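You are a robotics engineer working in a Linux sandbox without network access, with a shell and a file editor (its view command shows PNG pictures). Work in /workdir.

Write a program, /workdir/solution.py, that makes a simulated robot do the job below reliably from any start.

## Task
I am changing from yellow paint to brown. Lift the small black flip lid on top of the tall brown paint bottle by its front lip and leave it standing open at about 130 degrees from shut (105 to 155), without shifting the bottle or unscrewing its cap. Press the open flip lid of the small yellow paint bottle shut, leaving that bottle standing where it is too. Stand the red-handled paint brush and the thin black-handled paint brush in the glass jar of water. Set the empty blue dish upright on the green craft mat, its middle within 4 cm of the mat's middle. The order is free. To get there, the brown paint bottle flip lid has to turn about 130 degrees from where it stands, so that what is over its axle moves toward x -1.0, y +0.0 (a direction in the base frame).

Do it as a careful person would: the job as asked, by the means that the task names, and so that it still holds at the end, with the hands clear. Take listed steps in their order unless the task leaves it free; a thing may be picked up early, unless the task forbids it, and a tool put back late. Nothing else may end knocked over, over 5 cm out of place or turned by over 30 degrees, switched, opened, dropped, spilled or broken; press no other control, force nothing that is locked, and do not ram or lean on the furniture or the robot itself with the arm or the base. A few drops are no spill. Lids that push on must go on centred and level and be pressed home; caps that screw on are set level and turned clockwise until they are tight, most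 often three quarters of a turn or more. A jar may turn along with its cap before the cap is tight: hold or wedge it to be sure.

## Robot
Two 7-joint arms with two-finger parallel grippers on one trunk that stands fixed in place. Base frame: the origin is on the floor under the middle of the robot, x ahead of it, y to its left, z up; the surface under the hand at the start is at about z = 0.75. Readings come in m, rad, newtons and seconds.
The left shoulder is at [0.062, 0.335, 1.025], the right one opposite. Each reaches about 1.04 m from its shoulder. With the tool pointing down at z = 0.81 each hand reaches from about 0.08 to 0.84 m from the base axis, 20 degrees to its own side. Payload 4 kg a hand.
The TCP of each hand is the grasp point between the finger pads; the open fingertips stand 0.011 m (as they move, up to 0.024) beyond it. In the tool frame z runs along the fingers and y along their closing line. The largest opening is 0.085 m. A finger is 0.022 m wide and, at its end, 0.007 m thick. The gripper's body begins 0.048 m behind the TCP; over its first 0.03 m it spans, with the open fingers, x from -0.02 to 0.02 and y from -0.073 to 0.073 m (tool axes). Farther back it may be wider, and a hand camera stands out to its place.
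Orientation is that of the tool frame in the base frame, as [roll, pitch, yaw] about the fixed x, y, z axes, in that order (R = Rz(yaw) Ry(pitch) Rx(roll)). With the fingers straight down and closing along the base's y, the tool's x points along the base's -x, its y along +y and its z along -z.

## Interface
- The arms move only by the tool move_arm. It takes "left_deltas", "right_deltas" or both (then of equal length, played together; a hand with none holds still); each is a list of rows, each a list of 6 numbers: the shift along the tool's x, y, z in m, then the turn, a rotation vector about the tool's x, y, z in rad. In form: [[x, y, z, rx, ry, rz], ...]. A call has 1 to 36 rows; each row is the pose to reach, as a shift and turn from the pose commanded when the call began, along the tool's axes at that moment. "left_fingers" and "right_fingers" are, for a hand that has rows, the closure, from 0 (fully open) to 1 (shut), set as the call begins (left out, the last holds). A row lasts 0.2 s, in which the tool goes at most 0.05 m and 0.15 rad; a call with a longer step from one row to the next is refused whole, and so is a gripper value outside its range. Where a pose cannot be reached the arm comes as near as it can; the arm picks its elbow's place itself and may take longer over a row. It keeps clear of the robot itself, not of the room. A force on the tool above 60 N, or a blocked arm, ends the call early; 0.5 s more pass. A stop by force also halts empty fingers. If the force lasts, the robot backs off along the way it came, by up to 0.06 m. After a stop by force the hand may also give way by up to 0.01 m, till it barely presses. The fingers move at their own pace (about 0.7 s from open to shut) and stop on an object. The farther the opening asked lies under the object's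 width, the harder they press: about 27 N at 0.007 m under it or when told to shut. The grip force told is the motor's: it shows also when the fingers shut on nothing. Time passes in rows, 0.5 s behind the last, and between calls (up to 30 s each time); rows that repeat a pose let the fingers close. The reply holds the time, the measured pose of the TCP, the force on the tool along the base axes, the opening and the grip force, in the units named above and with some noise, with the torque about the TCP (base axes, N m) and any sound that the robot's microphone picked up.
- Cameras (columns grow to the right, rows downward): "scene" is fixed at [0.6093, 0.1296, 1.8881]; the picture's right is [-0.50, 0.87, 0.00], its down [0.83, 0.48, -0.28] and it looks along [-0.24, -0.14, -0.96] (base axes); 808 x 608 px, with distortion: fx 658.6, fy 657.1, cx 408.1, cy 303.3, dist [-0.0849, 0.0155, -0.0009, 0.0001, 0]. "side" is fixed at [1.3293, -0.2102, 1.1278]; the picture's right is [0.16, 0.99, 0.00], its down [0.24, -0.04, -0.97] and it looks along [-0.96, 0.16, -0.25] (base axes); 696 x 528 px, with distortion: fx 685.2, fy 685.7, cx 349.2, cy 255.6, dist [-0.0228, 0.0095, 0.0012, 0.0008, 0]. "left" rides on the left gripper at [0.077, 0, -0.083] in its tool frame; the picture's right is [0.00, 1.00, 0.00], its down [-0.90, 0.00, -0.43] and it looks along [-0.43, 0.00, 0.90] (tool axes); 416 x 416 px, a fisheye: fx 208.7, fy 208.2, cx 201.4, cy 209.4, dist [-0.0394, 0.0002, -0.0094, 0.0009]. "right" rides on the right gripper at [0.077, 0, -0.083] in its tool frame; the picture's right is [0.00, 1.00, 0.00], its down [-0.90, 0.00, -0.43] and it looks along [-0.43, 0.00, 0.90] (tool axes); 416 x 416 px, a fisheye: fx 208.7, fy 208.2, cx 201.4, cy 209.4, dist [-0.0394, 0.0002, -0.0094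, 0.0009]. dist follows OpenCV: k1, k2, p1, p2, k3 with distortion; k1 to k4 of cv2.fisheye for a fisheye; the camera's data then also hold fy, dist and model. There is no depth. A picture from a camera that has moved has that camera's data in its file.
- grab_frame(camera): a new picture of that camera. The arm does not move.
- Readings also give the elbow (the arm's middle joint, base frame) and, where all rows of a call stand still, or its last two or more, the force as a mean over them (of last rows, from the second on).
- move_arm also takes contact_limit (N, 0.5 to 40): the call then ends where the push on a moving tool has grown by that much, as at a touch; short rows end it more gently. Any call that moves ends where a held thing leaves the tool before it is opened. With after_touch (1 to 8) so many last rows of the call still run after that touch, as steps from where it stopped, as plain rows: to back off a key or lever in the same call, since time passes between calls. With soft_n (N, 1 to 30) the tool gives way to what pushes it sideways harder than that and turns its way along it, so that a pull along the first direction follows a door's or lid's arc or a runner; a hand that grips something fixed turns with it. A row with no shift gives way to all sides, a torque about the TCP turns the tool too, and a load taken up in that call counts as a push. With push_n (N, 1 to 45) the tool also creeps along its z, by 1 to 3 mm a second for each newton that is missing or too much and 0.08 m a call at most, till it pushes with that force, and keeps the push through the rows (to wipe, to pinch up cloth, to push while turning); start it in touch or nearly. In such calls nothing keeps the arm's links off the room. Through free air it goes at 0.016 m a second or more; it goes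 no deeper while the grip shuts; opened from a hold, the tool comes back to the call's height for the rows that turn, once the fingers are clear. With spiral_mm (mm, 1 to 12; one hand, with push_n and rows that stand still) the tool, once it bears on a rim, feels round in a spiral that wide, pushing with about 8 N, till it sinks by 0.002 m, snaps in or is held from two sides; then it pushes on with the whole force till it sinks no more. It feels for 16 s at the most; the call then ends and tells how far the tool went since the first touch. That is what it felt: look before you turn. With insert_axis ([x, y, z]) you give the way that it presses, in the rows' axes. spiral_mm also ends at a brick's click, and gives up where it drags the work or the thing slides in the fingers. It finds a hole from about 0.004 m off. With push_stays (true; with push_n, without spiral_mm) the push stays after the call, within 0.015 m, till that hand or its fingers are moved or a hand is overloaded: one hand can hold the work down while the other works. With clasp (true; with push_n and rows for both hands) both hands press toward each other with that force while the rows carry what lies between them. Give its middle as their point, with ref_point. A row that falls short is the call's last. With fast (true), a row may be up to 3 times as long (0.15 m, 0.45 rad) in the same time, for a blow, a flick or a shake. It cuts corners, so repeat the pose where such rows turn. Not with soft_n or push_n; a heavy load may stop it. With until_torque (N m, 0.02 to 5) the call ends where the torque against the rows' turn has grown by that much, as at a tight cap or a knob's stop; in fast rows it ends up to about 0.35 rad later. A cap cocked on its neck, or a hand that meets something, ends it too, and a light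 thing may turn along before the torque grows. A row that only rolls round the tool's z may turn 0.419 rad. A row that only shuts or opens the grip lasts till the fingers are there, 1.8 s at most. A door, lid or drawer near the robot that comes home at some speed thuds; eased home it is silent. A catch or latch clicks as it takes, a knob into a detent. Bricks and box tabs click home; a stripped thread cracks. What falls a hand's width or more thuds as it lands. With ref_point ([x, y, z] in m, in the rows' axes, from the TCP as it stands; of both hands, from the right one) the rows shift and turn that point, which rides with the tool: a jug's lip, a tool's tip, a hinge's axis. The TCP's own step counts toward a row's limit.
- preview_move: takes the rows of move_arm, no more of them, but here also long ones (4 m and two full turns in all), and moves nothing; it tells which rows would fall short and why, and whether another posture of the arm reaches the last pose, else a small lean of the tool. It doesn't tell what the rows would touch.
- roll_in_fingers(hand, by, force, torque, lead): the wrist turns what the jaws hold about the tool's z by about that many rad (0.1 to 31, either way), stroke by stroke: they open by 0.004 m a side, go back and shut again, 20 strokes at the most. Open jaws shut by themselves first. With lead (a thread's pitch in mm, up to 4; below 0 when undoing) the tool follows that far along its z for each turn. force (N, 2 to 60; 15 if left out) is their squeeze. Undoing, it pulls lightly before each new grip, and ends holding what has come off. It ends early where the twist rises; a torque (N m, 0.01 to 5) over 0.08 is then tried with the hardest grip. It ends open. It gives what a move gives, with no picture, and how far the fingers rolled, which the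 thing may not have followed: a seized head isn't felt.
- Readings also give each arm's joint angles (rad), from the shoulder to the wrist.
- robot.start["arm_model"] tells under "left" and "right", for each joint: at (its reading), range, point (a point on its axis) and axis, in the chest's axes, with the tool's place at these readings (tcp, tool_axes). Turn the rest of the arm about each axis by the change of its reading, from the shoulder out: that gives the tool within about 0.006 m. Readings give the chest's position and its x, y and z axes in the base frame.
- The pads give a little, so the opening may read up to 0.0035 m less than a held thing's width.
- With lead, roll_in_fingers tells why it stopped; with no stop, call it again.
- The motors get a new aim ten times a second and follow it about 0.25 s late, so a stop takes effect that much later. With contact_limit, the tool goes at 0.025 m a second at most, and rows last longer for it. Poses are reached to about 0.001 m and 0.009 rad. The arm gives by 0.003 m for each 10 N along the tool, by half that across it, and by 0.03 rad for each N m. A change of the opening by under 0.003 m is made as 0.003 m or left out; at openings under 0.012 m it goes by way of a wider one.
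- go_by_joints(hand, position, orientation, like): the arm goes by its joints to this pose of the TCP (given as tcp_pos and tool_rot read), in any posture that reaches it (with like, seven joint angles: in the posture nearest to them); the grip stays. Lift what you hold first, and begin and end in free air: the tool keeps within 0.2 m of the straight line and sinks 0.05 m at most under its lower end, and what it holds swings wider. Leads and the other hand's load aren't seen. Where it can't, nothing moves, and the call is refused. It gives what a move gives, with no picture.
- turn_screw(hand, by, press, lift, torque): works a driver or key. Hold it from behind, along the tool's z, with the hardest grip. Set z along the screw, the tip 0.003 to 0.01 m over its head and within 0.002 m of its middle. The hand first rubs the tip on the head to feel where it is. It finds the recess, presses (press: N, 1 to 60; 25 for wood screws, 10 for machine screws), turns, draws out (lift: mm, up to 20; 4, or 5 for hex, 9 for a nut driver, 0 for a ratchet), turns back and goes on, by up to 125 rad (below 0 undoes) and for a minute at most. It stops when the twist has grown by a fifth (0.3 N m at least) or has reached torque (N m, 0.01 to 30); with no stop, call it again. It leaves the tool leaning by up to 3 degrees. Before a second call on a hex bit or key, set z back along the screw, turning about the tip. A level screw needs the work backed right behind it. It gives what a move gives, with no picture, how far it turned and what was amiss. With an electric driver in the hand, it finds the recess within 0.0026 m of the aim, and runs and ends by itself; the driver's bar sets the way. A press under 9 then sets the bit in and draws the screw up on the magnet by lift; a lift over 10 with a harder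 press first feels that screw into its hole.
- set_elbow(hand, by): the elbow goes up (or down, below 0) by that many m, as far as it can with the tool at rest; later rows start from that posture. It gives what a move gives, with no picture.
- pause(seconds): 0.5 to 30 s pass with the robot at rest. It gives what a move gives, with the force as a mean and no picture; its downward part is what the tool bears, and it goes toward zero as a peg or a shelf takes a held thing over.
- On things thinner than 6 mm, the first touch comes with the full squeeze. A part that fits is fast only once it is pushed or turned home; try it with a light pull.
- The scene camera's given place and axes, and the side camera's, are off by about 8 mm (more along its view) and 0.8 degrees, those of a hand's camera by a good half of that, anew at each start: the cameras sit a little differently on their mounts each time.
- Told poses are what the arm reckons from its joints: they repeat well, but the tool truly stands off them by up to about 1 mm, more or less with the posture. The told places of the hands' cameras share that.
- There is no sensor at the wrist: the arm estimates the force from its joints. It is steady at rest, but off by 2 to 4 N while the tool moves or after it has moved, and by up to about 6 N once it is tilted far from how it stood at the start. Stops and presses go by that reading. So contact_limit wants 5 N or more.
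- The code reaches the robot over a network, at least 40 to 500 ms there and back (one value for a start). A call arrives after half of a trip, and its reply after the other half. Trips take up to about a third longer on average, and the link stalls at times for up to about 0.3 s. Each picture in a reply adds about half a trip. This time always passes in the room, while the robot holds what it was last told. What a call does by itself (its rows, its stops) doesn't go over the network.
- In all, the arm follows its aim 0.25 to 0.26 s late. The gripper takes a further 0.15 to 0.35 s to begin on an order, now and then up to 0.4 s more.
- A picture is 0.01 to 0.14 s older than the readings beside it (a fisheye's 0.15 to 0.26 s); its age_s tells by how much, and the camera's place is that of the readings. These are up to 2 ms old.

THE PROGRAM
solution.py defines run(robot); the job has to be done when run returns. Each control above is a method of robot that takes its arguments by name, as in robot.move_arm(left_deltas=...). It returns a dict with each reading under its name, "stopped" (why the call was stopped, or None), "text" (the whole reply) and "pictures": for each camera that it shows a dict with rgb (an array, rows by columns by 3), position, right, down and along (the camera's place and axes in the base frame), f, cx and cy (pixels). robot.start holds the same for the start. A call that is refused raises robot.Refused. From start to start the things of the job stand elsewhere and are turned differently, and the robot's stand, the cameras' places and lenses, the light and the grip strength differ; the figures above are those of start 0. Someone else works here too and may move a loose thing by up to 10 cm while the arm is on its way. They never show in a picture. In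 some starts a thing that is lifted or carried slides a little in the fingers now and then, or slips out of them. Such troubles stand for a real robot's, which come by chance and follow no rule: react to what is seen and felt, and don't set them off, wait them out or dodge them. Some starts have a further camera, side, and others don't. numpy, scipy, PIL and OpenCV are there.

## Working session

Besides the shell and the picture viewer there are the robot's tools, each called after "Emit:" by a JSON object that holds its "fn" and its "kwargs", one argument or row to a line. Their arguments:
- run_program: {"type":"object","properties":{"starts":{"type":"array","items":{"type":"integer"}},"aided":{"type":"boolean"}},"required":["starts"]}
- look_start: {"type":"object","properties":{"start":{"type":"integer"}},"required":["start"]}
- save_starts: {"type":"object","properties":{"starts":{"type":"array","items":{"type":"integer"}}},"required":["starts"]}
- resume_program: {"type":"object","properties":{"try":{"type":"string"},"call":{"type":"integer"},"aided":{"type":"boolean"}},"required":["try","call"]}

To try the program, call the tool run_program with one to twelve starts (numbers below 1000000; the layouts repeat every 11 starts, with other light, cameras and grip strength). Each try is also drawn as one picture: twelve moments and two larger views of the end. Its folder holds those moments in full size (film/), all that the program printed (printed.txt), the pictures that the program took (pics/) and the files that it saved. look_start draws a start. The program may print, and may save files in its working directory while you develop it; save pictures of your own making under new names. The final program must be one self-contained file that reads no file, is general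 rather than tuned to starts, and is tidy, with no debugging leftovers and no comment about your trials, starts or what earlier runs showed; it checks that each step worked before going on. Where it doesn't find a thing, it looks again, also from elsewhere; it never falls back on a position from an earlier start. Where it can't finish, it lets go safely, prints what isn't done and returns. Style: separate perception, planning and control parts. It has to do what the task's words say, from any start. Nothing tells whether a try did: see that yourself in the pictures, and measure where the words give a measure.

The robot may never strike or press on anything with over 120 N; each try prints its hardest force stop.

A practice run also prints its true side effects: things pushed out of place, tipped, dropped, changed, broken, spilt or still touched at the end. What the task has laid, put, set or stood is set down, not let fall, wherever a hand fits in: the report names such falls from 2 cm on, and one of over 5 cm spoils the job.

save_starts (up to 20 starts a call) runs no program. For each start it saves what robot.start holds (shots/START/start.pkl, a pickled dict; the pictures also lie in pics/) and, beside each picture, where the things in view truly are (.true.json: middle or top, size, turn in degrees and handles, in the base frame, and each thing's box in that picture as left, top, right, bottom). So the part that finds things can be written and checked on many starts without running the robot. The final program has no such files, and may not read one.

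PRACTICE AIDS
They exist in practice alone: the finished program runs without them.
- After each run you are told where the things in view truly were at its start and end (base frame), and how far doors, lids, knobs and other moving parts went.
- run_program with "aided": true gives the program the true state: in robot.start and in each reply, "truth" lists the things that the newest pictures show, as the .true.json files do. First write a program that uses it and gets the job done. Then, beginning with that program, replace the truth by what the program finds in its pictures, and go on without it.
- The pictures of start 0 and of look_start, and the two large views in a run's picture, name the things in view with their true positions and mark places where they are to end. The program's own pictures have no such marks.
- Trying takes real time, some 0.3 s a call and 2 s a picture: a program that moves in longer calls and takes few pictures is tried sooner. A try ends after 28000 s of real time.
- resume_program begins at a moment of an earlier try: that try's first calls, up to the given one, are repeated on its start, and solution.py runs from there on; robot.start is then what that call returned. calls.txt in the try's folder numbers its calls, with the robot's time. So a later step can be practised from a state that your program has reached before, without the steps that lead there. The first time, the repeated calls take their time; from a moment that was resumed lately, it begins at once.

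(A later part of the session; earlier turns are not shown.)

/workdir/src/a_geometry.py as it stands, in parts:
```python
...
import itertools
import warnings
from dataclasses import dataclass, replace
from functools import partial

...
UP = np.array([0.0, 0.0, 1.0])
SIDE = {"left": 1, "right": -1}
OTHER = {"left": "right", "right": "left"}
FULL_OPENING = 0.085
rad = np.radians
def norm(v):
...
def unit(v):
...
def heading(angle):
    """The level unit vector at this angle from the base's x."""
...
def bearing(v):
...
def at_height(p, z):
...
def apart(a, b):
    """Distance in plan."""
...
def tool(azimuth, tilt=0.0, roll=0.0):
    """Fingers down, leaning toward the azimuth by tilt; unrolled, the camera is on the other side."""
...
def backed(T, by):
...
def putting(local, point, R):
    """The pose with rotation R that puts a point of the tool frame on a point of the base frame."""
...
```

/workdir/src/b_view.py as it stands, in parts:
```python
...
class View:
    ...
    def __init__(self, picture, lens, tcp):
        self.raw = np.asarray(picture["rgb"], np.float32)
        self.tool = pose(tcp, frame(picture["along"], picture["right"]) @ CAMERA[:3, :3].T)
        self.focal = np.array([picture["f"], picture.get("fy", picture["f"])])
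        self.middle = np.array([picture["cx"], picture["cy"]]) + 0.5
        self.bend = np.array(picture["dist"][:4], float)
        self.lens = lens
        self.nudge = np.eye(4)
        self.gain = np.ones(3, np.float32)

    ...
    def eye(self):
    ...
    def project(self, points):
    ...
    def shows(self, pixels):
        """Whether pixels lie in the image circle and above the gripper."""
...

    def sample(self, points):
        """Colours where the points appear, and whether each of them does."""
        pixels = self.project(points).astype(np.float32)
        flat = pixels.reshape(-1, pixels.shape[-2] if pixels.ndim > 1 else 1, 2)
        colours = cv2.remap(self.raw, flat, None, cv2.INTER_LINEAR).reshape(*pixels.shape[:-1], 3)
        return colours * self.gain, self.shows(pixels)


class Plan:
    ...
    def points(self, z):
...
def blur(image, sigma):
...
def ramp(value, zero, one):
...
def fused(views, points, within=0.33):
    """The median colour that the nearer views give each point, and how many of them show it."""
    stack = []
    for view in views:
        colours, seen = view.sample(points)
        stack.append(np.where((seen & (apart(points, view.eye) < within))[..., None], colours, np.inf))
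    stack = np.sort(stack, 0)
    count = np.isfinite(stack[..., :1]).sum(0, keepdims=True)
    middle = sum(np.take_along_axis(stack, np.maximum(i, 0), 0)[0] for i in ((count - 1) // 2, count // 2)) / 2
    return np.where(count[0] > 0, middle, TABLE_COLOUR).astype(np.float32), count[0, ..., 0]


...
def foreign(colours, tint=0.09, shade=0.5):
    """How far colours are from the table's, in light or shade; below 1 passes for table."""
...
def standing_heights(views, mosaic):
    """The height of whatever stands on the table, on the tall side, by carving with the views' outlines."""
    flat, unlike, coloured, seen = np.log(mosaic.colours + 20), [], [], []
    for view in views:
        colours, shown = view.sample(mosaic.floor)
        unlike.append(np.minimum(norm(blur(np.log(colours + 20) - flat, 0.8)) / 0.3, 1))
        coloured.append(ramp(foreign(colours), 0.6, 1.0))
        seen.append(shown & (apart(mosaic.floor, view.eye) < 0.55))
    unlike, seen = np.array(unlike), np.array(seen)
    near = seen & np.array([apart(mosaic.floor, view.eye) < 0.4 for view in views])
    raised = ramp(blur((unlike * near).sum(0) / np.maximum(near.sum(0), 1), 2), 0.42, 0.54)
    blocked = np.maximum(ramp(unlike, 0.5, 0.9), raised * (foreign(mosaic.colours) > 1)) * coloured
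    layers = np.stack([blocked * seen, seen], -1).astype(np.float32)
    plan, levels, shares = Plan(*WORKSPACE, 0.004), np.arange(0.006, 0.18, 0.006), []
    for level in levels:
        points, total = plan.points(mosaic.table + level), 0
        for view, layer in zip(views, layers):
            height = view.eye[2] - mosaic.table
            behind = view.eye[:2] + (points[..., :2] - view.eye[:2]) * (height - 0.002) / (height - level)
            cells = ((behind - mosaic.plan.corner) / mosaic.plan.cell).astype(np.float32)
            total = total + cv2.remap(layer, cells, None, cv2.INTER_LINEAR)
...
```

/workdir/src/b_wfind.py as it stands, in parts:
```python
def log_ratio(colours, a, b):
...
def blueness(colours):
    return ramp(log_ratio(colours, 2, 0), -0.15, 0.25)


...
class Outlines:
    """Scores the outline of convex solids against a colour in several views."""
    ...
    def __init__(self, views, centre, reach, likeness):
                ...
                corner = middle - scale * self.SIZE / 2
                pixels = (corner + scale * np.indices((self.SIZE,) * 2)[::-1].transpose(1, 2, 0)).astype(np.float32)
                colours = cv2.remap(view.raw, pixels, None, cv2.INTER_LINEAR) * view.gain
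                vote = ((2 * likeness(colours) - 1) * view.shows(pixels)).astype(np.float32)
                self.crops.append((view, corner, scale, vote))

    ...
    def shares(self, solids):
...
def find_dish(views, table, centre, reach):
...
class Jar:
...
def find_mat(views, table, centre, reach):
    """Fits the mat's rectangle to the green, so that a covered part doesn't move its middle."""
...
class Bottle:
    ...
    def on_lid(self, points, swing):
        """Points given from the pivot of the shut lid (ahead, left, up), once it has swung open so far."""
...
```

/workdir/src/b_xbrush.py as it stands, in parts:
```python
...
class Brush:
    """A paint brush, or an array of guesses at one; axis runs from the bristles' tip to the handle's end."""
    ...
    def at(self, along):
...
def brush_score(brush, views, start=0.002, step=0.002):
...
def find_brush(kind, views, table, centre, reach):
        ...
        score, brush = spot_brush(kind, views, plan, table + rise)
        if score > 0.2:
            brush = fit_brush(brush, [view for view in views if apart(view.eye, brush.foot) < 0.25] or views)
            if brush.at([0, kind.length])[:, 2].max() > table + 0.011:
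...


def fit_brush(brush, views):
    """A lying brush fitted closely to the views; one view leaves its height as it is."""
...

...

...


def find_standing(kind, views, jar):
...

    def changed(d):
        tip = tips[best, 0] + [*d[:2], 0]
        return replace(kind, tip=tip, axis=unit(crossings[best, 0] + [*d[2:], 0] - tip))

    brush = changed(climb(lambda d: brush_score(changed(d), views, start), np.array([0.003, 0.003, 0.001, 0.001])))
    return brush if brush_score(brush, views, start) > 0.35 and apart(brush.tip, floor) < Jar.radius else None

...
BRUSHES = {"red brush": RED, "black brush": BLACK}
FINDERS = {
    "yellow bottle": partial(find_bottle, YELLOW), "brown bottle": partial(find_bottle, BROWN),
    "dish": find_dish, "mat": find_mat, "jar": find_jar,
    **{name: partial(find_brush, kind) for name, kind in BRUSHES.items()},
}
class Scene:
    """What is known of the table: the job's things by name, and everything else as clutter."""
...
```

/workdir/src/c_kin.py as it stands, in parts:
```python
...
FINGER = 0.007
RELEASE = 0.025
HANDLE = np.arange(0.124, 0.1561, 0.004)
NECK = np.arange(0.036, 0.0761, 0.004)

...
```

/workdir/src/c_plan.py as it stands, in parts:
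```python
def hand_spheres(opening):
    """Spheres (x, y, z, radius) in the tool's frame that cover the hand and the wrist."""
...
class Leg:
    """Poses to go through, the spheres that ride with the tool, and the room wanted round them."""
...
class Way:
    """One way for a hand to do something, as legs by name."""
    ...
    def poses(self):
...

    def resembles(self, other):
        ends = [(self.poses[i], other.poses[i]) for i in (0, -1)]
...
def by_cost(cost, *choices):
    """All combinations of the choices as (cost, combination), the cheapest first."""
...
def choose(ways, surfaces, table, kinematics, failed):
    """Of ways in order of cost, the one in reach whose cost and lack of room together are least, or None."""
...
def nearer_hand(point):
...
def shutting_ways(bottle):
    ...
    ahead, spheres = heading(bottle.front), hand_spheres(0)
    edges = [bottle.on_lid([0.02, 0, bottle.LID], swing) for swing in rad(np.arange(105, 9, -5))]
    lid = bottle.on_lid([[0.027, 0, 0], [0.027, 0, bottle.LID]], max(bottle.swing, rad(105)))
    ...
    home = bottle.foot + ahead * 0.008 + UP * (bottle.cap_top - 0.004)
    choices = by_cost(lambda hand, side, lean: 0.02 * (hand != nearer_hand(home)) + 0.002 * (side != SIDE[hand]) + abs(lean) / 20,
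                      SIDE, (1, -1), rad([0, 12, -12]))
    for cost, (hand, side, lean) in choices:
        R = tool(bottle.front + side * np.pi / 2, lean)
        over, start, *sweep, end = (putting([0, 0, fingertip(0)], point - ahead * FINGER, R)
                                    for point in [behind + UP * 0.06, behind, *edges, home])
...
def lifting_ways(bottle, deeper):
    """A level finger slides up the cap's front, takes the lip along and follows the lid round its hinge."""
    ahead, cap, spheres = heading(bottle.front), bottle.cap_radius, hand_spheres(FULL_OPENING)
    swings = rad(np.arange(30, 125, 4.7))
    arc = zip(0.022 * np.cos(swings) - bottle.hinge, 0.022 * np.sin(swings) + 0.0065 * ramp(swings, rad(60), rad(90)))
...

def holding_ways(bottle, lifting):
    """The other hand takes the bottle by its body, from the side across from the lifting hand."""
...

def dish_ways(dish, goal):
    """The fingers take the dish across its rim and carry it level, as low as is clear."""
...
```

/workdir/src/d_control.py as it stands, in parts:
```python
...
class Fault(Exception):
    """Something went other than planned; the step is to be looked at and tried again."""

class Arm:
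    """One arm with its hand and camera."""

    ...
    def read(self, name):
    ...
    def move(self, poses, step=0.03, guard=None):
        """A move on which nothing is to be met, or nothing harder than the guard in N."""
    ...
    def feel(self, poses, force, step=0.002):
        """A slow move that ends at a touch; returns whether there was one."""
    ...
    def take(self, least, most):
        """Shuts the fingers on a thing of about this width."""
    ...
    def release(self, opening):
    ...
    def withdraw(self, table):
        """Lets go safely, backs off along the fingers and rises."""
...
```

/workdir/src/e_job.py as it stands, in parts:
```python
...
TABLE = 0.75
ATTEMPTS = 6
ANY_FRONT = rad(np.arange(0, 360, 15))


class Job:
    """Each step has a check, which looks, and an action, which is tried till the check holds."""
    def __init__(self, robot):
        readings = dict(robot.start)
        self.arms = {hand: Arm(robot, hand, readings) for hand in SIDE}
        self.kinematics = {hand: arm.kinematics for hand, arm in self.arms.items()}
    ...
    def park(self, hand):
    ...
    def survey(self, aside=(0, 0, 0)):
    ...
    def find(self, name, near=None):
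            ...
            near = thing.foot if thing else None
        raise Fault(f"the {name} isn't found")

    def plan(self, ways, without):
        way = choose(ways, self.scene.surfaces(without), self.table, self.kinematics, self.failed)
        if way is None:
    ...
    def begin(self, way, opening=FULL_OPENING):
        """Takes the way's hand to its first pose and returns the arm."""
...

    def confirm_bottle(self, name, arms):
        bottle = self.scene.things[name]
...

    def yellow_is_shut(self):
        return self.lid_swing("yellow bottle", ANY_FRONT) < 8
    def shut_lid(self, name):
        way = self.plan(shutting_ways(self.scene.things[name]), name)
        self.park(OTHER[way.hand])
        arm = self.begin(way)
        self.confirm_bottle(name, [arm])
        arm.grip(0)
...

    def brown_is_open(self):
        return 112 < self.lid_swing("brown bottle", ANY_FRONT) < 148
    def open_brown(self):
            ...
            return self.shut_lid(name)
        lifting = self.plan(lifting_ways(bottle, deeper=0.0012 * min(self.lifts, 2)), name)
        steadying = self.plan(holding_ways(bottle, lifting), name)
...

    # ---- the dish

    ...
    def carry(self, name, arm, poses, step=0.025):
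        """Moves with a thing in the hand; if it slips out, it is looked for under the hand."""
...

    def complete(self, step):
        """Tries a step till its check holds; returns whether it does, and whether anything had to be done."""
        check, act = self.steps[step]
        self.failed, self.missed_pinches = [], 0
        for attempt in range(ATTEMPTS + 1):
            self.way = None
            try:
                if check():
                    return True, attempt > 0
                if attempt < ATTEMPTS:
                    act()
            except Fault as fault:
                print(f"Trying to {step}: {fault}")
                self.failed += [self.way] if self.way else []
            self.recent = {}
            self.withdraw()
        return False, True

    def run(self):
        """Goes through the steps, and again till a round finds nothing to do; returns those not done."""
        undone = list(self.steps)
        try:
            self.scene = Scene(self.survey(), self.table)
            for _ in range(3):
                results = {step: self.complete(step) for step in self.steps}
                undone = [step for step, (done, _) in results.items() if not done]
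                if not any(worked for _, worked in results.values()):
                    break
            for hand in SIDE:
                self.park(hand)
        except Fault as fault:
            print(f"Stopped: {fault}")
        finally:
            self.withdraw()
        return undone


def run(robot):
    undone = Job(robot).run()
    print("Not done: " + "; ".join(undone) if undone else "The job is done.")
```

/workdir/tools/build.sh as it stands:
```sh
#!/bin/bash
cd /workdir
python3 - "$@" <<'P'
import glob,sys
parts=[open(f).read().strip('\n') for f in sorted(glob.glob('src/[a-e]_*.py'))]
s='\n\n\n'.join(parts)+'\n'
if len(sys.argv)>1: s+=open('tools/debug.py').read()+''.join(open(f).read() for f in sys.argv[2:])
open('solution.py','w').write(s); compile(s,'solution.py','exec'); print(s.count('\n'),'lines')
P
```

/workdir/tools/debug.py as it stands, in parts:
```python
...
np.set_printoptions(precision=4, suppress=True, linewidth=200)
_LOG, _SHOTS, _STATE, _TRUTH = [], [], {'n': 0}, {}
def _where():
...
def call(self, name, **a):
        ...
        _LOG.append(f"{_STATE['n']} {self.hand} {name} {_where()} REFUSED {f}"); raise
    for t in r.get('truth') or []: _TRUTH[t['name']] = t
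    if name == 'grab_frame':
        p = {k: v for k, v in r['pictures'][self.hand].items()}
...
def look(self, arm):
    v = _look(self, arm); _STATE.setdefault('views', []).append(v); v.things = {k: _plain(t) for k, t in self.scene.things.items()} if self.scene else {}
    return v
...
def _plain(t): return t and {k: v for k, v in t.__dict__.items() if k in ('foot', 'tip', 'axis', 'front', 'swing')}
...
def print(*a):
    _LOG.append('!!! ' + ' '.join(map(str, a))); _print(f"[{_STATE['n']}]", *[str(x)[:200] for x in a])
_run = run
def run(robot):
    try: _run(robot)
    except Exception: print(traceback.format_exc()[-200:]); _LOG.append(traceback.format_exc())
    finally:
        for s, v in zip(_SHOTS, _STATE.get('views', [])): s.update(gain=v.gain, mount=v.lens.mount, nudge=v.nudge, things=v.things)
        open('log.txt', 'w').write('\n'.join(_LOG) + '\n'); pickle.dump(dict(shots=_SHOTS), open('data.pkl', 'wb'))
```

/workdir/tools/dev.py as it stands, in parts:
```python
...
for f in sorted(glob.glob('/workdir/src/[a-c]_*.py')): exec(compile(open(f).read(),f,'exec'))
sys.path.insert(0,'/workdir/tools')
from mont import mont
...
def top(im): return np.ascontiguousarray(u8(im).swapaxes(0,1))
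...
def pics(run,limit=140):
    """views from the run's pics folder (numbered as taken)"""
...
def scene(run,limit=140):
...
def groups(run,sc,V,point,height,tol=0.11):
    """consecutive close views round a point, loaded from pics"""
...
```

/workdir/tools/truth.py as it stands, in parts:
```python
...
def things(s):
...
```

View /workdir/view/m.png

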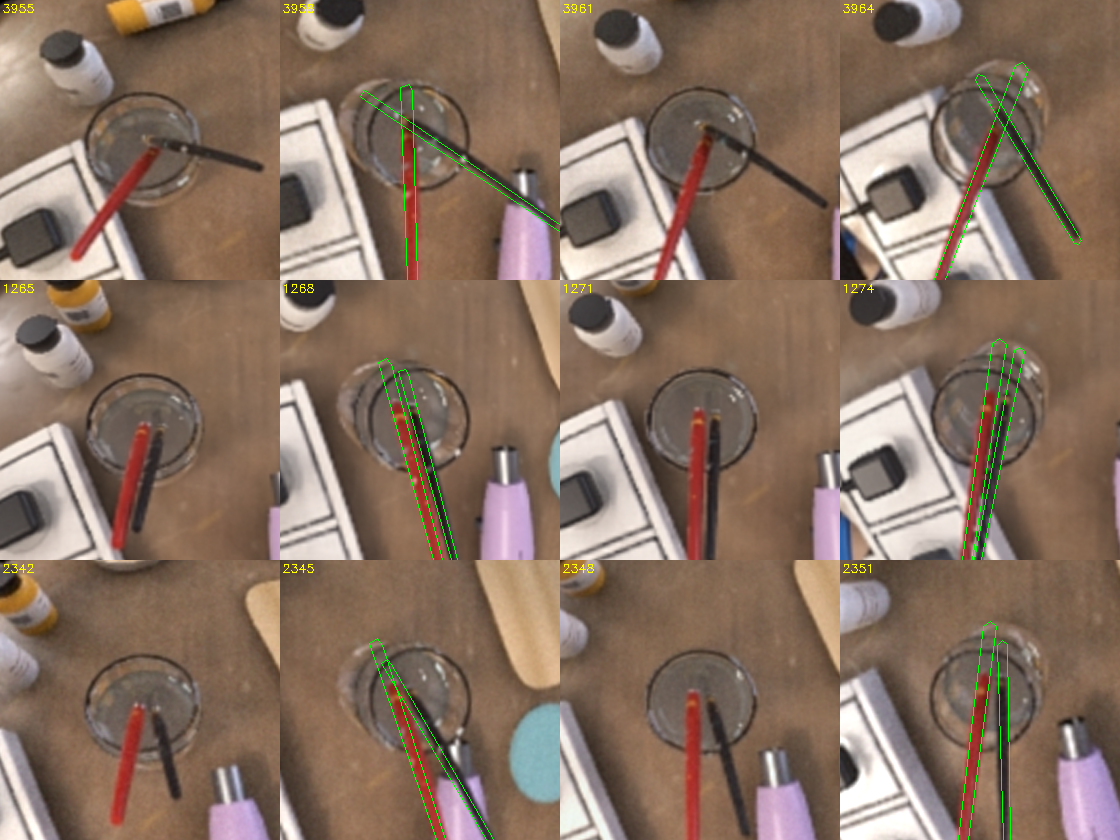

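```bash
cd /workdir; cat > tools/ed.py <<'E'
def sub(f,*pairs):
    f='/workdir/'+f; s=open(f).read()
    for a,b in zip(pairs[::2],pairs[1::2]):
        assert s.count(a)==1,(s.count(a),a[:80]); s=s.replace(a,b)
    open(f,'w').write(s)
def between(f,a,b,new):
    """replace from the start of a up to (not including) b"""
    f='/workdir/'+f; s=open(f).read(); assert s.count(a)==1,(s.count(a),a); i=s.index(a); j=s.index(b,i+1) if b else len(s)
    open(f,'w').write(s[:i]+new+s[j:])
E
python3 - <<'E'
import sys; sys.path.insert(0,'/workdir/tools')
from ed import *
sub('src/a_geometry.py','import warnings\n','import warnings\nfrom contextlib import contextmanager\n')
sub('src/b_view.py','self.raw = np.asarray(picture["rgb"], np.float32)','self.raw = np.ascontiguousarray(picture["rgb"], np.uint8)',
'''        pixels = self.project(points).astype(np.float32)
        flat = pixels.reshape(-1, pixels.shape[-2] if pixels.ndim > 1 else 1, 2)
        colours = cv2.remap(self.raw, flat, None, cv2.INTER_LINEAR).reshape(*pixels.shape[:-1], 3)
        return colours * self.gain, self.shows(pixels)
''','''        pixels = self.project(points)
        return self.colours(pixels), self.shows(pixels)
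''',
'''    def sample(self, points):''','''    def colours(self, pixels):
        count = pixels.size // 2
        block = np.resize(pixels.astype(np.float32), (count // 256 + 1, 256, 2))
        colours = cv2.remap(self.raw, block, None, cv2.INTER_LINEAR).reshape(-1, 3)[:count]
        return colours.reshape(*pixels.shape[:-1], 3) * self.gain

    def sample(self, points):''')
between('src/b_view.py','    stack = []\n    for view in views:\n        colours, seen = view.sample(points)','    count = np.isfinite','''    stack = np.full((len(views), *points.shape), np.inf, np.float32)
    for view, layer in zip(views, stack):
        near = apart(points, view.eye) < within
        if near.any():
            colours, seen = view.sample(points[near])
            layer[near] = np.where(seen[:, None], colours, np.inf)
    stack.sort(0)
''')
between('src/b_view.py','    flat, unlike, coloured, seen =','    plan, levels, shares','''    flat, size = np.log(mosaic.colours + 20), mosaic.plan.shape
    unlike, layers = np.zeros((len(views), *size), np.float32), np.zeros((len(views), *size, 2), np.float32)
    near = np.zeros(unlike.shape, bool)
    for i, view in enumerate(views):
        colours, shown = view.sample(mosaic.floor)
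        distance = apart(mosaic.floor, view.eye)
        unlike[i] = np.minimum(norm(blur(np.log(colours + 20) - flat, 0.8)) / 0.3, 1)
        near[i], seen = shown & (distance < 0.4), shown & (distance < 0.55)
        layers[i] = np.dstack([ramp(foreign(colours), 0.6, 1.0) * seen, seen])
    raised = ramp(blur(unlike.sum(0, where=near) / np.maximum(near.sum(0), 1), 2), 0.42, 0.54) * (foreign(mosaic.colours) > 1)
    for layer, difference in zip(layers, unlike):
        layer[..., 0] *= np.maximum(ramp(difference, 0.5, 0.9), raised)
''')
sub('src/b_wfind.py','''    return ramp(log_ratio(colours, 2, 0), -0.15, 0.25)
''','''    return ramp(log_ratio(colours, 2, 0), -0.15, 0.25) * ramp(log_ratio(colours, 2, 1), -0.08, 0.05)
''','''                pixels = (corner + scale * np.indices((self.SIZE,) * 2)[::-1].transpose(1, 2, 0)).astype(np.float32)
                colours = cv2.remap(view.raw, pixels, None, cv2.INTER_LINEAR) * view.gain
                vote = ((2 * likeness(colours) - 1) * view.shows(pixels)).astype(np.float32)''','''                pixels = corner + scale * np.indices((self.SIZE,) * 2)[::-1].transpose(1, 2, 0)
                vote = ((2 * likeness(view.colours(pixels)) - 1) * view.shows(pixels)).astype(np.float32)''')
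sub('src/b_xbrush.py','''        tip = tips[best, 0] + [*d[:2], 0]
        return''','''        off = tips[best, 0] + [*d[:2], 0] - floor
        tip = floor + unit(off) * min(norm(off), Jar.RIM)
        return''',' > 0.35 and apart(brush.tip, floor) < Jar.radius else None',' > 0.55 else None')
between('src/b_xbrush.py','''        if score > 0.2:
            brush = fit''','def fit_brush','''        near = [view for view in views if apart(view.eye, brush.foot) < 0.2]
        if score < 0.15 or not near:
            continue
        brush = fit_brush(brush, near)
        if brush_score(brush, near) < 0.45:
            continue
        if brush.at([0, kind.length])[:, 2].max() > table + 0.011:
            return brush
        return replace(brush, tip=at_height(brush.tip, table + Brush.LYING), axis=heading(bearing(brush.axis)))
    return None


''')
sub('src/c_plan.py','''    choices = by_cost(lambda hand, side, lean: 0.02 * (hand != nearer_hand(home)) + 0.002 * (side != SIDE[hand]) + abs(lean) / 20,
                      SIDE, (1, -1), rad([0, 12, -12]))
    for cost, (hand, side, lean) in choices:
        R = tool(bottle.front + side * np.pi / 2, lean)
''','''
    def price(hand, azimuth, lean):
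        return 0.02 * (hand != nearer_hand(home)) + 0.01 * (1 + SIDE[hand] * np.sin(azimuth)) + abs(lean) / 20

    for cost, (hand, azimuth, lean) in by_cost(price, SIDE, bottle.front + rad([90, -90]), rad([0, 12, -12])):
        R = tool(azimuth, lean)
''','edges = [bottle.on_lid([0.02, 0, bottle.LID]','edges = [bottle.on_lid([0.021, 0, bottle.LID]',
'np.arange(30, 125, 4.7)','np.arange(30, 133, 6)',
'''    def resembles(self''','''    def surfaces(self):
        """Points on the hand all along the way."""
        outward = np.vstack([np.eye(3), -np.eye(3), unit(list(itertools.product((1, -1), repeat=3)))])
        return np.vstack([carry(T, (leg.spheres[:, None, :3] + leg.spheres[:, None, 3:] * outward).reshape(-1, 3))
                          for leg in self.legs.values() for T in leg.poses])

    def resembles(self''')
between('src/c_plan.py','def holding_ways','def dish_ways','''def holding_ways(bottle, hand, toward):
    """A hand takes the bottle by its body, its fingers pointing about this way."""
    spheres = hand_spheres(2 * bottle.radius + BERTH)
    choices = by_cost(lambda off, tilt: abs(off) / 60 + abs(tilt - rad(78)) / 30, rad(np.arange(-90, 91, 6)), rad([78, 66, 86]))
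    for cost, (off, tilt) in choices:
        grasp = putting([0, 0, 0.005], bottle.foot + UP * (bottle.shoulder - 0.015), tool(toward + off, tilt, np.pi))
        yield Way(hand, cost, {"approach": Leg([backed(grasp, 0.08), grasp], spheres, 0.01)})


''')
sub('src/c_kin.py','RELEASE = 0.025\n','RELEASE = 0.025\nBERTH = 0.018\n')
sub('src/d_control.py','''class Arm:
''','''class Lost(Fault):
    """A thing isn't to be seen anywhere."""


class Arm:
''')
between('src/e_job.py','    def confirm_bottle','    def yellow_is_shut','''    @contextmanager
    def steadied(self, name, way, toward, opening):
        """Brings both hands to a bottle; the other one holds it while the way's arm, which is yielded, works."""
        bottle = self.scene.things[name]
        width = 2 * bottle.radius
        steadying = self.plan(holding_ways(bottle, OTHER[way.hand], toward), name, beside=way)
        self.park(way.hand)
        holder, worker = self.begin(steadying, width + BERTH), self.begin(way, opening)
        outlines = Outlines([self.look(holder), self.look(worker)], bottle.foot + UP * bottle.cap_top, 0.045, blackness)
        if outlines.crops and outlines.shares(bottle.top()[:1]).max() < 0.45:
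            raise Fault(f"the {name} has moved")
        self.way = steadying
        holder.move(steadying["approach"][1:], 0.005, guard=8)
        holder.take(width - 0.006, width + 0.004)
        self.way = None
        try:
            yield worker
        finally:
            worker.withdraw(self.table)
        holder.release(width + BERTH)

''')
between('src/e_job.py','''        self.park(OTHER[way.hand])
        arm = self.begin(way)
        self.confirm_bottle''','    def brown_is_open','''        with self.steadied(name, way, bearing(way.poses[0][:3, 0]), opening=0) as arm:
            arm.move(way["approach"][1:], 0.005, guard=8)
            arm.feel(way["sweep"], 12, 0.003)
            for force in (8, 16):
                if "click" not in arm.readings["text"]:
                    arm.feel(way["press"], force, 0.001)

''')
between('src/e_job.py','        lifting = self.plan(lifting_ways','    # ---- the dish','''        way = self.plan(lifting_ways(bottle, deeper=0.0012 * min(self.lifts, 2)), name)
        toward = bearing(-way.poses[0][:3, 2]) - SIDE[way.hand] * rad(HOLD_OFF)
        with self.steadied(name, way, toward, FULL_OPENING) as arm:
            self.lifts += 1
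            arm.move(way["approach"][1:], 0.005, guard=8)
            arm.feel(way["touch"], 8, 0.001)
            arm.move(way["lift"], 0.002, guard=30)
            arm.move(way["leave"], 0.01)

''')
sub('src/e_job.py','ATTEMPTS = 6\n','ATTEMPTS = 6\nPATIENCE = 3000\nHOLD_OFF = 20\n',
'''    def plan(self, ways, without):
        way = choose(ways, self.scene.surfaces(without), self.table''','''    def plan(self, ways, without, beside=None):
        surfaces = np.vstack([self.scene.surfaces(without)] + ([beside.surfaces()] if beside else []))
        way = choose(ways, surfaces, self.table''',
'''raise Fault(f"the {name} isn't found")''','''raise Lost(f"the {name} isn't found")''',
'''        readings = dict(robot.start)
        self.arms = {hand: Arm(robot, hand, readings) for hand in SIDE}''','''        self.readings = dict(robot.start)
        self.arms = {hand: Arm(robot, hand, self.readings) for hand in SIDE}''')
between('src/e_job.py','    def complete(self','def run(robot)','''    def complete(self, step):
        """Tries a step till its check holds; returns how many tries that took, or None if it never held."""
        check, act = self.steps[step]
        self.failed, self.missed_pinches = [], 0
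        for attempt in range(ATTEMPTS + 1):
            self.way = None
            try:
                if check():
                    return attempt
                if attempt == ATTEMPTS or self.readings["time"] > PATIENCE:
                    return None
                act()
            except Fault as fault:
                print(f"Trying to {step}: {fault}")
                if isinstance(fault, Lost):
                    return None
                self.failed += [self.way] if self.way else []
            self.recent = {}
            self.withdraw()
        return None

    def run(self):
        """Goes through the steps, and again till a round finds nothing to do; returns those not done."""
        undone, given_up = list(self.steps), []
        try:
            self.scene = Scene(self.survey(), self.table)
            for _ in range(4):
                tries = {step: self.complete(step) for step in self.steps if given_up.count(step) < 2}
                given_up += [step for step in tries if tries[step] is None]
                undone = [step for step in self.steps if tries.get(step) is None]
                if all(count == 0 for count in tries.values()):
                    break
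            for hand in SIDE:
                self.park(hand)
        except Fault as fault:
            print(f"Stopped: {fault}")
        finally:
            self.withdraw()
        return undone


''')
sub('tools/debug.py',"_LOG, _SHOTS, _STATE, _TRUTH = [], [], {'n': 0}, {}","""class _Log:
    def append(self, s):
        with open('log.txt', 'a') as f: f.write(s + '\\n')
_LOG, _SHOTS, _STATE, _TRUTH = _Log(), [], {'n': 0}, {}
_CAP = 800""",
"    for t in r.get('truth') or []: _TRUTH[t['name']] = t\n","""    if _STATE['n'] > _CAP: raise KeyError('too many calls')
    moved = []
    for t in r.get('truth') or []:
        o = _TRUTH.get(t['name']); _TRUTH[t['name']] = t
        if o and (norm(np.subtract(o['centre'], t['centre'])) > 0.0005 or abs(o.get('tilt', 0) - t.get('tilt', 0)) > 0.5):
            moved.append(f"{t['name'][:5]}~{t['name'][-3:]} {t['centre']} {t.get('tilt', t.get('now'))}")
    if moved: _LOG.append('      TRUE ' + '; '.join(moved))
""",
"; _STATE.setdefault('views', []).append(v); v.things = {k: _plain(t) for k, t in self.scene.things.items()} if self.scene else {}","""
    _SHOTS[-1].update(gain=v.gain, mount=v.lens.mount, things={k: _plain(t) for k, t in self.scene.things.items()} if self.scene else {})""",
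"""        for s, v in zip(_SHOTS, _STATE.get('views', [])): s.update(gain=v.gain, mount=v.lens.mount, nudge=v.nudge, things=v.things)
        open('log.txt', 'w').write('\\n'.join(_LOG) + '\\n'); pickle""","        pickle",
"    try: _run(robot)\n    except Exception: print(traceback.format_exc()[-200:])","    t0 = time.time()\n    try: _run(robot); print('real %.0f cpu %.0f' % (time.time() - t0, time.process_time()))\n    except Exception: print(traceback.format_exc()[-200:])",
"[str(x)[:200] for x in a]","[str(x)[:130] for x in a]")
E
cat > /tmp/d1.py <<'E'
exec(open('/workdir/tools/dev.py').read())
import resource
for run in sys.argv[1:]:
    V=pics(run,16); t0=time.time(); sc=Scene(V,0.75); print(run,'%.0fs'%(time.time()-t0),resource.getrusage(0).ru_maxrss//1000,[n for n,t in sc.things.items() if t is None])
    G=groups(run,sc,V,sc.things['mat'].foot,0.295); G2=groups(run,sc,V,sc.things['mat'].foot,0.34)
    for g in G[:1]+G2[:2]: d=find_dish(g,sc.table,sc.things['mat'].foot,0.2); m=find_mat(g,sc.table,sc.things['mat'].foot,0.2); print('  dish',d and d.foot,m and m.foot)
    for n in BRUSHES:
        for g in groups(run,sc,V,sc.things[n].foot,0.295,0.1)[:3]:
            b=FINDERS[n](g,sc.table,sc.things[n].foot,0.2); print('  ',n,g[0].n,b and (b.foot,'%.2f'%brush_score(b,g), '%.2f'%brush_score(fit_brush(b,g),g)))
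    g=groups(run,sc,V,sc.things['jar'].foot,0.34)[3]; print('  false',[FINDERS[n](g,sc.table,sc.things['jar'].foot,0.2) for n in BRUSHES])
E
(python3 /tmp/d1.py 011_start44 >/tmp/o1.txt 2>&1 & python3 /tmp/d1.py 011_start30; wait); cat /tmp/o1.txt
```

```text
011_start30 91s 374 []
  dish [0.4549 0.2481 0.7501] [0.454  0.252  0.7501]
  dish None [0.454  0.252  0.7501]
  dish [0.4554 0.248  0.7501] [0.454  0.252  0.7501]
   red brush 1141 (array([ 0.6146, -0.3255,  0.7541]), '0.97', '0.98')
   black brush 1189 (array([ 0.7277, -0.3257,  0.7541]), '0.79', '0.80')
  false [None, None]
011_start44 91s 384 []
  dish [0.4044 0.3001 0.7498] [0.403  0.3    0.7498]
  dish None [0.403  0.3    0.7498]
  dish None [0.403  0.3    0.7498]
   red brush 1829 (array([ 0.5634, -0.277 ,  0.7538]), '0.97', '0.97')
   black brush 1877 (array([ 0.6768, -0.2774,  0.7538]), '0.82', '0.83')
  false [None, Brush(length=0.18, head=0.05, thick=0.0075, thin=0.0035, colour=<function lack_of_red at 0x7fedcb4ce480>, tip=array([ 0.202 , -0.1645,  0.7538]), axis=array([0.9355, 0.3534, 0.    ]))]
```

```bash
cd /workdir; sed -i 's/if brush_score(brush, near) < 0.45:/if brush_score(brush, near) < 0.58:/' src/b_xbrush.py; cat > tools/only_lids.py <<'E'
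_init = Job.__init__
def _only(self, robot):
    _init(self, robot); self.steps = {k: v for k, v in self.steps.items() if 'lid' in k}
Job.__init__ = _only
for _n in BRUSHES: del FINDERS[_n]
_CAP = 260
E
tools/build.sh debug tools/only_lids.py
```

```text
1727 lines
```

Emit:
{"fn": "run_program", "kwargs": {
  "starts": [44,47,30],
  "aided": true
}}

```text
start 44: the program ran to its end; ended at 378 s after 175 calls; force stops 0; side effects: none; picture: runs/012_start44/film.png
truly, at the start (base frame, m): brown paint bottle flip lid middle [0.537, 0.101, 0.9], turned to -0.0 degrees (shut 0.0, open 165.0); flat paint brush middle [0.564, -0.275, 0.754], turned -180.0 degrees; brush water jar middle [0.41, -0.329, 0.797], turned 6.0 degrees; round paint brush middle [0.679, -0.275, 0.754], turned -179.0 degrees; blue mixing dish middle [0.505, -0.245, 0.764], turned 90.0 degrees; green craft mat middle [0.403, 0.301, 0.751], turned 145.0 degrees; yellow paint bottle flip lid middle [0.403, -0.203, 0.855], turned to 100.0 degrees (shut 0.0, open 165.0); brown paint bottle cap middle [0.537, 0.101, 0.889], turned 90.0 degrees; brown paint bottle middle [0.537, 0.101, 0.821], turned 90.0 degrees; decoupage glue bottle flip lid middle [0.596, 0.11, 0.842], turned to -0.0 degrees (shut 0.0, open 165.0); decoupage glue bottle cap middle [0.595, 0.11, 0.832], turned 98.0 degrees; white paint bottle flip lid middle [0.391, -0.245, 0.846], turned to -0.0 degrees (shut 0.0, open 165.0); white paint bottle cap middle [0.39, -0.245, 0.835], turned 75.0 degrees; loaded glue stick middle [0.237, 0.011, 0.881], slid to 0.0 (shut 0.0, open 0.055); yellow paint bottle cap middle [0.42, -0.2, 0.835], turned 100.0 degrees; decoupage glue bottle middle [0.595, 0.11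, 0.793], turned 98.0 degrees
truly, at the end (base frame, m): brown paint bottle flip lid middle [0.511, 0.1, 0.904], turned to 139.2 degrees (shut 0.0, open 165.0); flat paint brush middle [0.564, -0.275, 0.754], turned -180.0 degrees; brush water jar middle [0.41, -0.329, 0.797], turned 6.0 degrees; round paint brush middle [0.679, -0.275, 0.754], turned -179.0 degrees; blue mixing dish middle [0.505, -0.245, 0.764], turned 90.0 degrees; green craft mat middle [0.403, 0.301, 0.751], turned 145.0 degrees; yellow paint bottle flip lid middle [0.421, -0.2, 0.846], turned to -0.0 degrees (shut 0.0, open 165.0); heat tool plug middle [0.312, -0.448, 0.789], turned 90.0 degrees; heat tool switch middle [0.485, -0.539, 0.803], slid to 0.0 (shut 0.0, open 0.006); glue gun plug middle [0.312, -0.352, 0.789], turned 90.0 degrees; craft heat tool middle [0.489, -0.511, 0.776], turned 82.0 degrees
truly, parts that move: brown paint bottle flip lid turns from 0 (shut) to 165 (open) degrees: -0 at the start, -0 to 139.2 on the way, 139.2 at the end; yellow paint bottle flip lid turns from 0 (shut) to 165 (open) degrees: 100 at the start, -0 to 100 on the way, -0 at the end; decoupage glue bottle flip lid turns from 0 (shut) to 165 (open) degrees: -0 at the start, -0 to -0 on the way, -0 at the end; white paint bottle flip lid turns from 0 (shut) to 165 (open) degrees: -0 at the start, -0 to -0 on the way, -0 at the end; loaded glue stick slides from 0 (shut) to 55 (open) mm: 0 at the start, 0 to 0 on the way, 0 at the end; heat tool switch slides from 0 (shut) to 6 (open) mm: 0 at the start, 0 to 0 on the way, 0 at the end; glue gun trigger turns from 0 (shut) to 20 (open) degrees: -0 at the start, -0 to -0 on the way, -0 at the end
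[175] The job is done.
[175] real 319 cpu 57

start 47: the program ran to its end; ended at 477 s after 247 calls; force stops 0; side effects: brown paint was to be left alone; picture: runs/012_start47/film.png
truly, at the start (base frame, m): brown paint bottle flip lid middle [0.637, 0.101, 0.9], turned to -0.0 degrees (shut 0.0, open 165.0); flat paint brush middle [0.664, -0.275, 0.754], turned -180.0 degrees; brush water jar middle [0.546, -0.336, 0.797], turned -179.0 degrees; round paint brush middle [0.779, -0.275, 0.754], turned -179.0 degrees; blue mixing dish middle [0.605, -0.245, 0.764], turned 90.0 degrees; green craft mat middle [0.503, 0.301, 0.751], turned 145.0 degrees; yellow paint bottle flip lid middle [0.503, -0.203, 0.855], turned to 100.0 degrees (shut 0.0, open 165.0); loaded glue stick middle [0.337, 0.011, 0.881], slid to 0.0 (shut 0.0, open 0.055); white paint bottle flip lid middle [0.491, -0.245, 0.846], turned to -0.0 degrees (shut 0.0, open 165.0); brown paint bottle cap middle [0.637, 0.101, 0.889], turned 90.0 degrees; white paint bottle cap middle [0.49, -0.245, 0.835], turned 75.0 degrees; yellow paint bottle cap middle [0.52, -0.2, 0.835], turned 100.0 degrees; hot glue gun middle [0.354, -0.006, 0.827], turned 90.0 degrees; glue gun plug middle [0.412, -0.352, 0.789], turned 90.0 degrees; glue gun trigger middle [0.351, -0.003, 0.806], turned to -0.0 degrees (shut 0.0, open 20.0); white paint bottle middle [0.49, -0.245, 0.794], turned 75.0 degrees
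truly, at the end (base frame, m): brown paint bottle flip lid middle [0.603, 0.043, 0.903], turned to 142.1 degrees (shut 0.0, open 165.0); flat paint brush middle [0.664, -0.275, 0.754], turned -180.0 degrees; brush water jar middle [0.546, -0.336, 0.797], turned -179.0 degrees; round paint brush middle [0.779, -0.275, 0.754], turned -179.0 degrees; blue mixing dish middle [0.605, -0.245, 0.764], turned 90.0 degrees; green craft mat middle [0.503, 0.301, 0.751], turned 145.0 degrees; yellow paint bottle flip lid middle [0.519, -0.2, 0.846], turned to -0.0 degrees (shut 0.0, open 165.0); heat tool plug middle [0.412, -0.448, 0.789], turned 90.0 degrees; glue gun plug middle [0.412, -0.352, 0.789], turned 90.0 degrees; heat tool switch middle [0.585, -0.539, 0.803], slid to 0.0 (shut 0.0, open 0.006)
truly, parts that move: brown paint bottle flip lid turns from 0 (shut) to 165 (open) degrees: -0 at the start, -0 to 142.1 on the way, 142.1 at the end; yellow paint bottle flip lid turns from 0 (shut) to 165 (open) degrees: 100 at the start, -0 to 100 on the way, -0 at the end; loaded glue stick slides from 0 (shut) to 55 (open) mm: 0 at the start, 0 to 0 on the way, 0 at the end; white paint bottle flip lid turns from 0 (shut) to 165 (open) degrees: -0 at the start, -0 to -0 on the way, -0 at the end; glue gun trigger turns from 0 (shut) to 20 (open) degrees: -0 at the start, -0 to -0 on the way, -0 at the end; glue gun switch slides from 0 (shut) to 5 (open) mm: -0 at the start, -0 to -0 on the way, -0 at the end; decoupage glue bottle flip lid turns from 0 (shut) to 165 (open) degrees: -0 at the start, -0 to -0 on the way, -0 at the end; heat tool switch slides from 0 (shut) to 6 (open) mm: 0 at the start, 0 to 0 on the way, 0 at the end
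[137] While withdrawing: the arm fell short
[138] Trying to open the brown bottle's lid: the arm fell short
[173] While withdrawing: the arm fell short
[174] Trying to open the brown bottle's lid: the arm fell short
[247] The job is done.
[247] real 391 cpu 61

start 30: the program ran to its end; ended at 365 s after 175 calls; force stops 0; side effects: none; picture: runs/012_start30/film.png
truly, at the start (base frame, m): brown paint bottle flip lid middle [0.587, 0.051, 0.9], turned to -0.0 degrees (shut 0.0, open 165.0); flat paint brush middle [0.614, -0.325, 0.754], turned -180.0 degrees; brush water jar middle [0.475, -0.385, 0.797], turned 90.0 degrees; round paint brush middle [0.729, -0.325, 0.754], turned -179.0 degrees; blue mixing dish middle [0.555, -0.295, 0.764], turned 90.0 degrees; green craft mat middle [0.453, 0.251, 0.751], turned 145.0 degrees; yellow paint bottle flip lid middle [0.453, -0.253, 0.855], turned to 100.0 degrees (shut 0.0, open 165.0); white paint bottle flip lid middle [0.441, -0.295, 0.846], turned to -0.0 degrees (shut 0.0, open 165.0); white paint bottle cap middle [0.44, -0.295, 0.835], turned 75.0 degrees; yellow paint bottle cap middle [0.47, -0.25, 0.835], turned 100.0 degrees; brown paint bottle cap middle [0.587, 0.051, 0.889], turned 90.0 degrees; white paint bottle middle [0.44, -0.295, 0.794], turned 75.0 degrees; glue gun plug middle [0.362, -0.402, 0.789], turned 90.0 degrees; yellow paint bottle middle [0.47, -0.25, 0.794], turned 100.0 degrees; loaded glue stick middle [0.287, -0.039, 0.881], slid to 0.0 (shut 0.0, open 0.055); heat tool plug middle [0.362, -0.498, 0.789], turned 90.0 degrees
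truly, at the end (base frame, m): brown paint bottle flip lid middle [0.56, 0.051, 0.904], turned to 136.8 degrees (shut 0.0, open 165.0); flat paint brush middle [0.614, -0.325, 0.754], turned -180.0 degrees; brush water jar middle [0.475, -0.385, 0.797], turned 90.0 degrees; round paint brush middle [0.729, -0.325, 0.754], turned -179.0 degrees; blue mixing dish middle [0.555, -0.295, 0.764], turned 90.0 degrees; green craft mat middle [0.453, 0.251, 0.751], turned 145.0 degrees; yellow paint bottle flip lid middle [0.47, -0.25, 0.846], turned to -0.0 degrees (shut 0.0, open 165.0); heat tool plug middle [0.362, -0.498, 0.789], turned 90.0 degrees; glue gun plug middle [0.362, -0.402, 0.789], turned 90.0 degrees; heat tool switch middle [0.535, -0.589, 0.803], slid to 0.0 (shut 0.0, open 0.006); craft heat tool middle [0.539, -0.561, 0.776], turned 82.0 degrees; white paint bottle flip lid middle [0.441, -0.295, 0.846], turned to -0.0 degrees (shut 0.0, open 165.0); white paint bottle cap middle [0.44, -0.295, 0.835], turned 75.0 degrees
truly, parts that move: brown paint bottle flip lid turns from 0 (shut) to 165 (open) degrees: -0 at the start, -0 to 136.8 on the way, 136.8 at the end; yellow paint bottle flip lid turns from 0 (shut) to 165 (open) degrees: 100 at the start, -0 to 100 on the way, -0 at the end; white paint bottle flip lid turns from 0 (shut) to 165 (open) degrees: -0 at the start, -0 to -0 on the way, -0 at the end; loaded glue stick slides from 0 (shut) to 55 (open) mm: 0 at the start, 0 to 0 on the way, 0 at the end; decoupage glue bottle flip lid turns from 0 (shut) to 165 (open) degrees: -0 at the start, -0 to -0 on the way, -0 at the end; glue gun trigger turns from 0 (shut) to 20 (open) degrees: -0 at the start, -0 to -0 on the way, -0 at the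 end; heat tool switch slides from 0 (shut) to 6 (open) mm: 0 at the start, 0 to 0 on the way, 0 at the end
[175] The job is done.
[175] real 317 cpu 57
```

```bash
cd /workdir; awk '$1==62{p=1} p' runs/012_start47/log.txt | sed -n '1,200p' | grep -n -E 'open_brown|shut_lid|TRUE|#|!!!|withdraw' | cut -c1-230 | sed -e 's/stopped in row/row/; s/the force on the tool changed by as much as was asked.*/TOUCH/' | head -90
```

```text
(no output)
```

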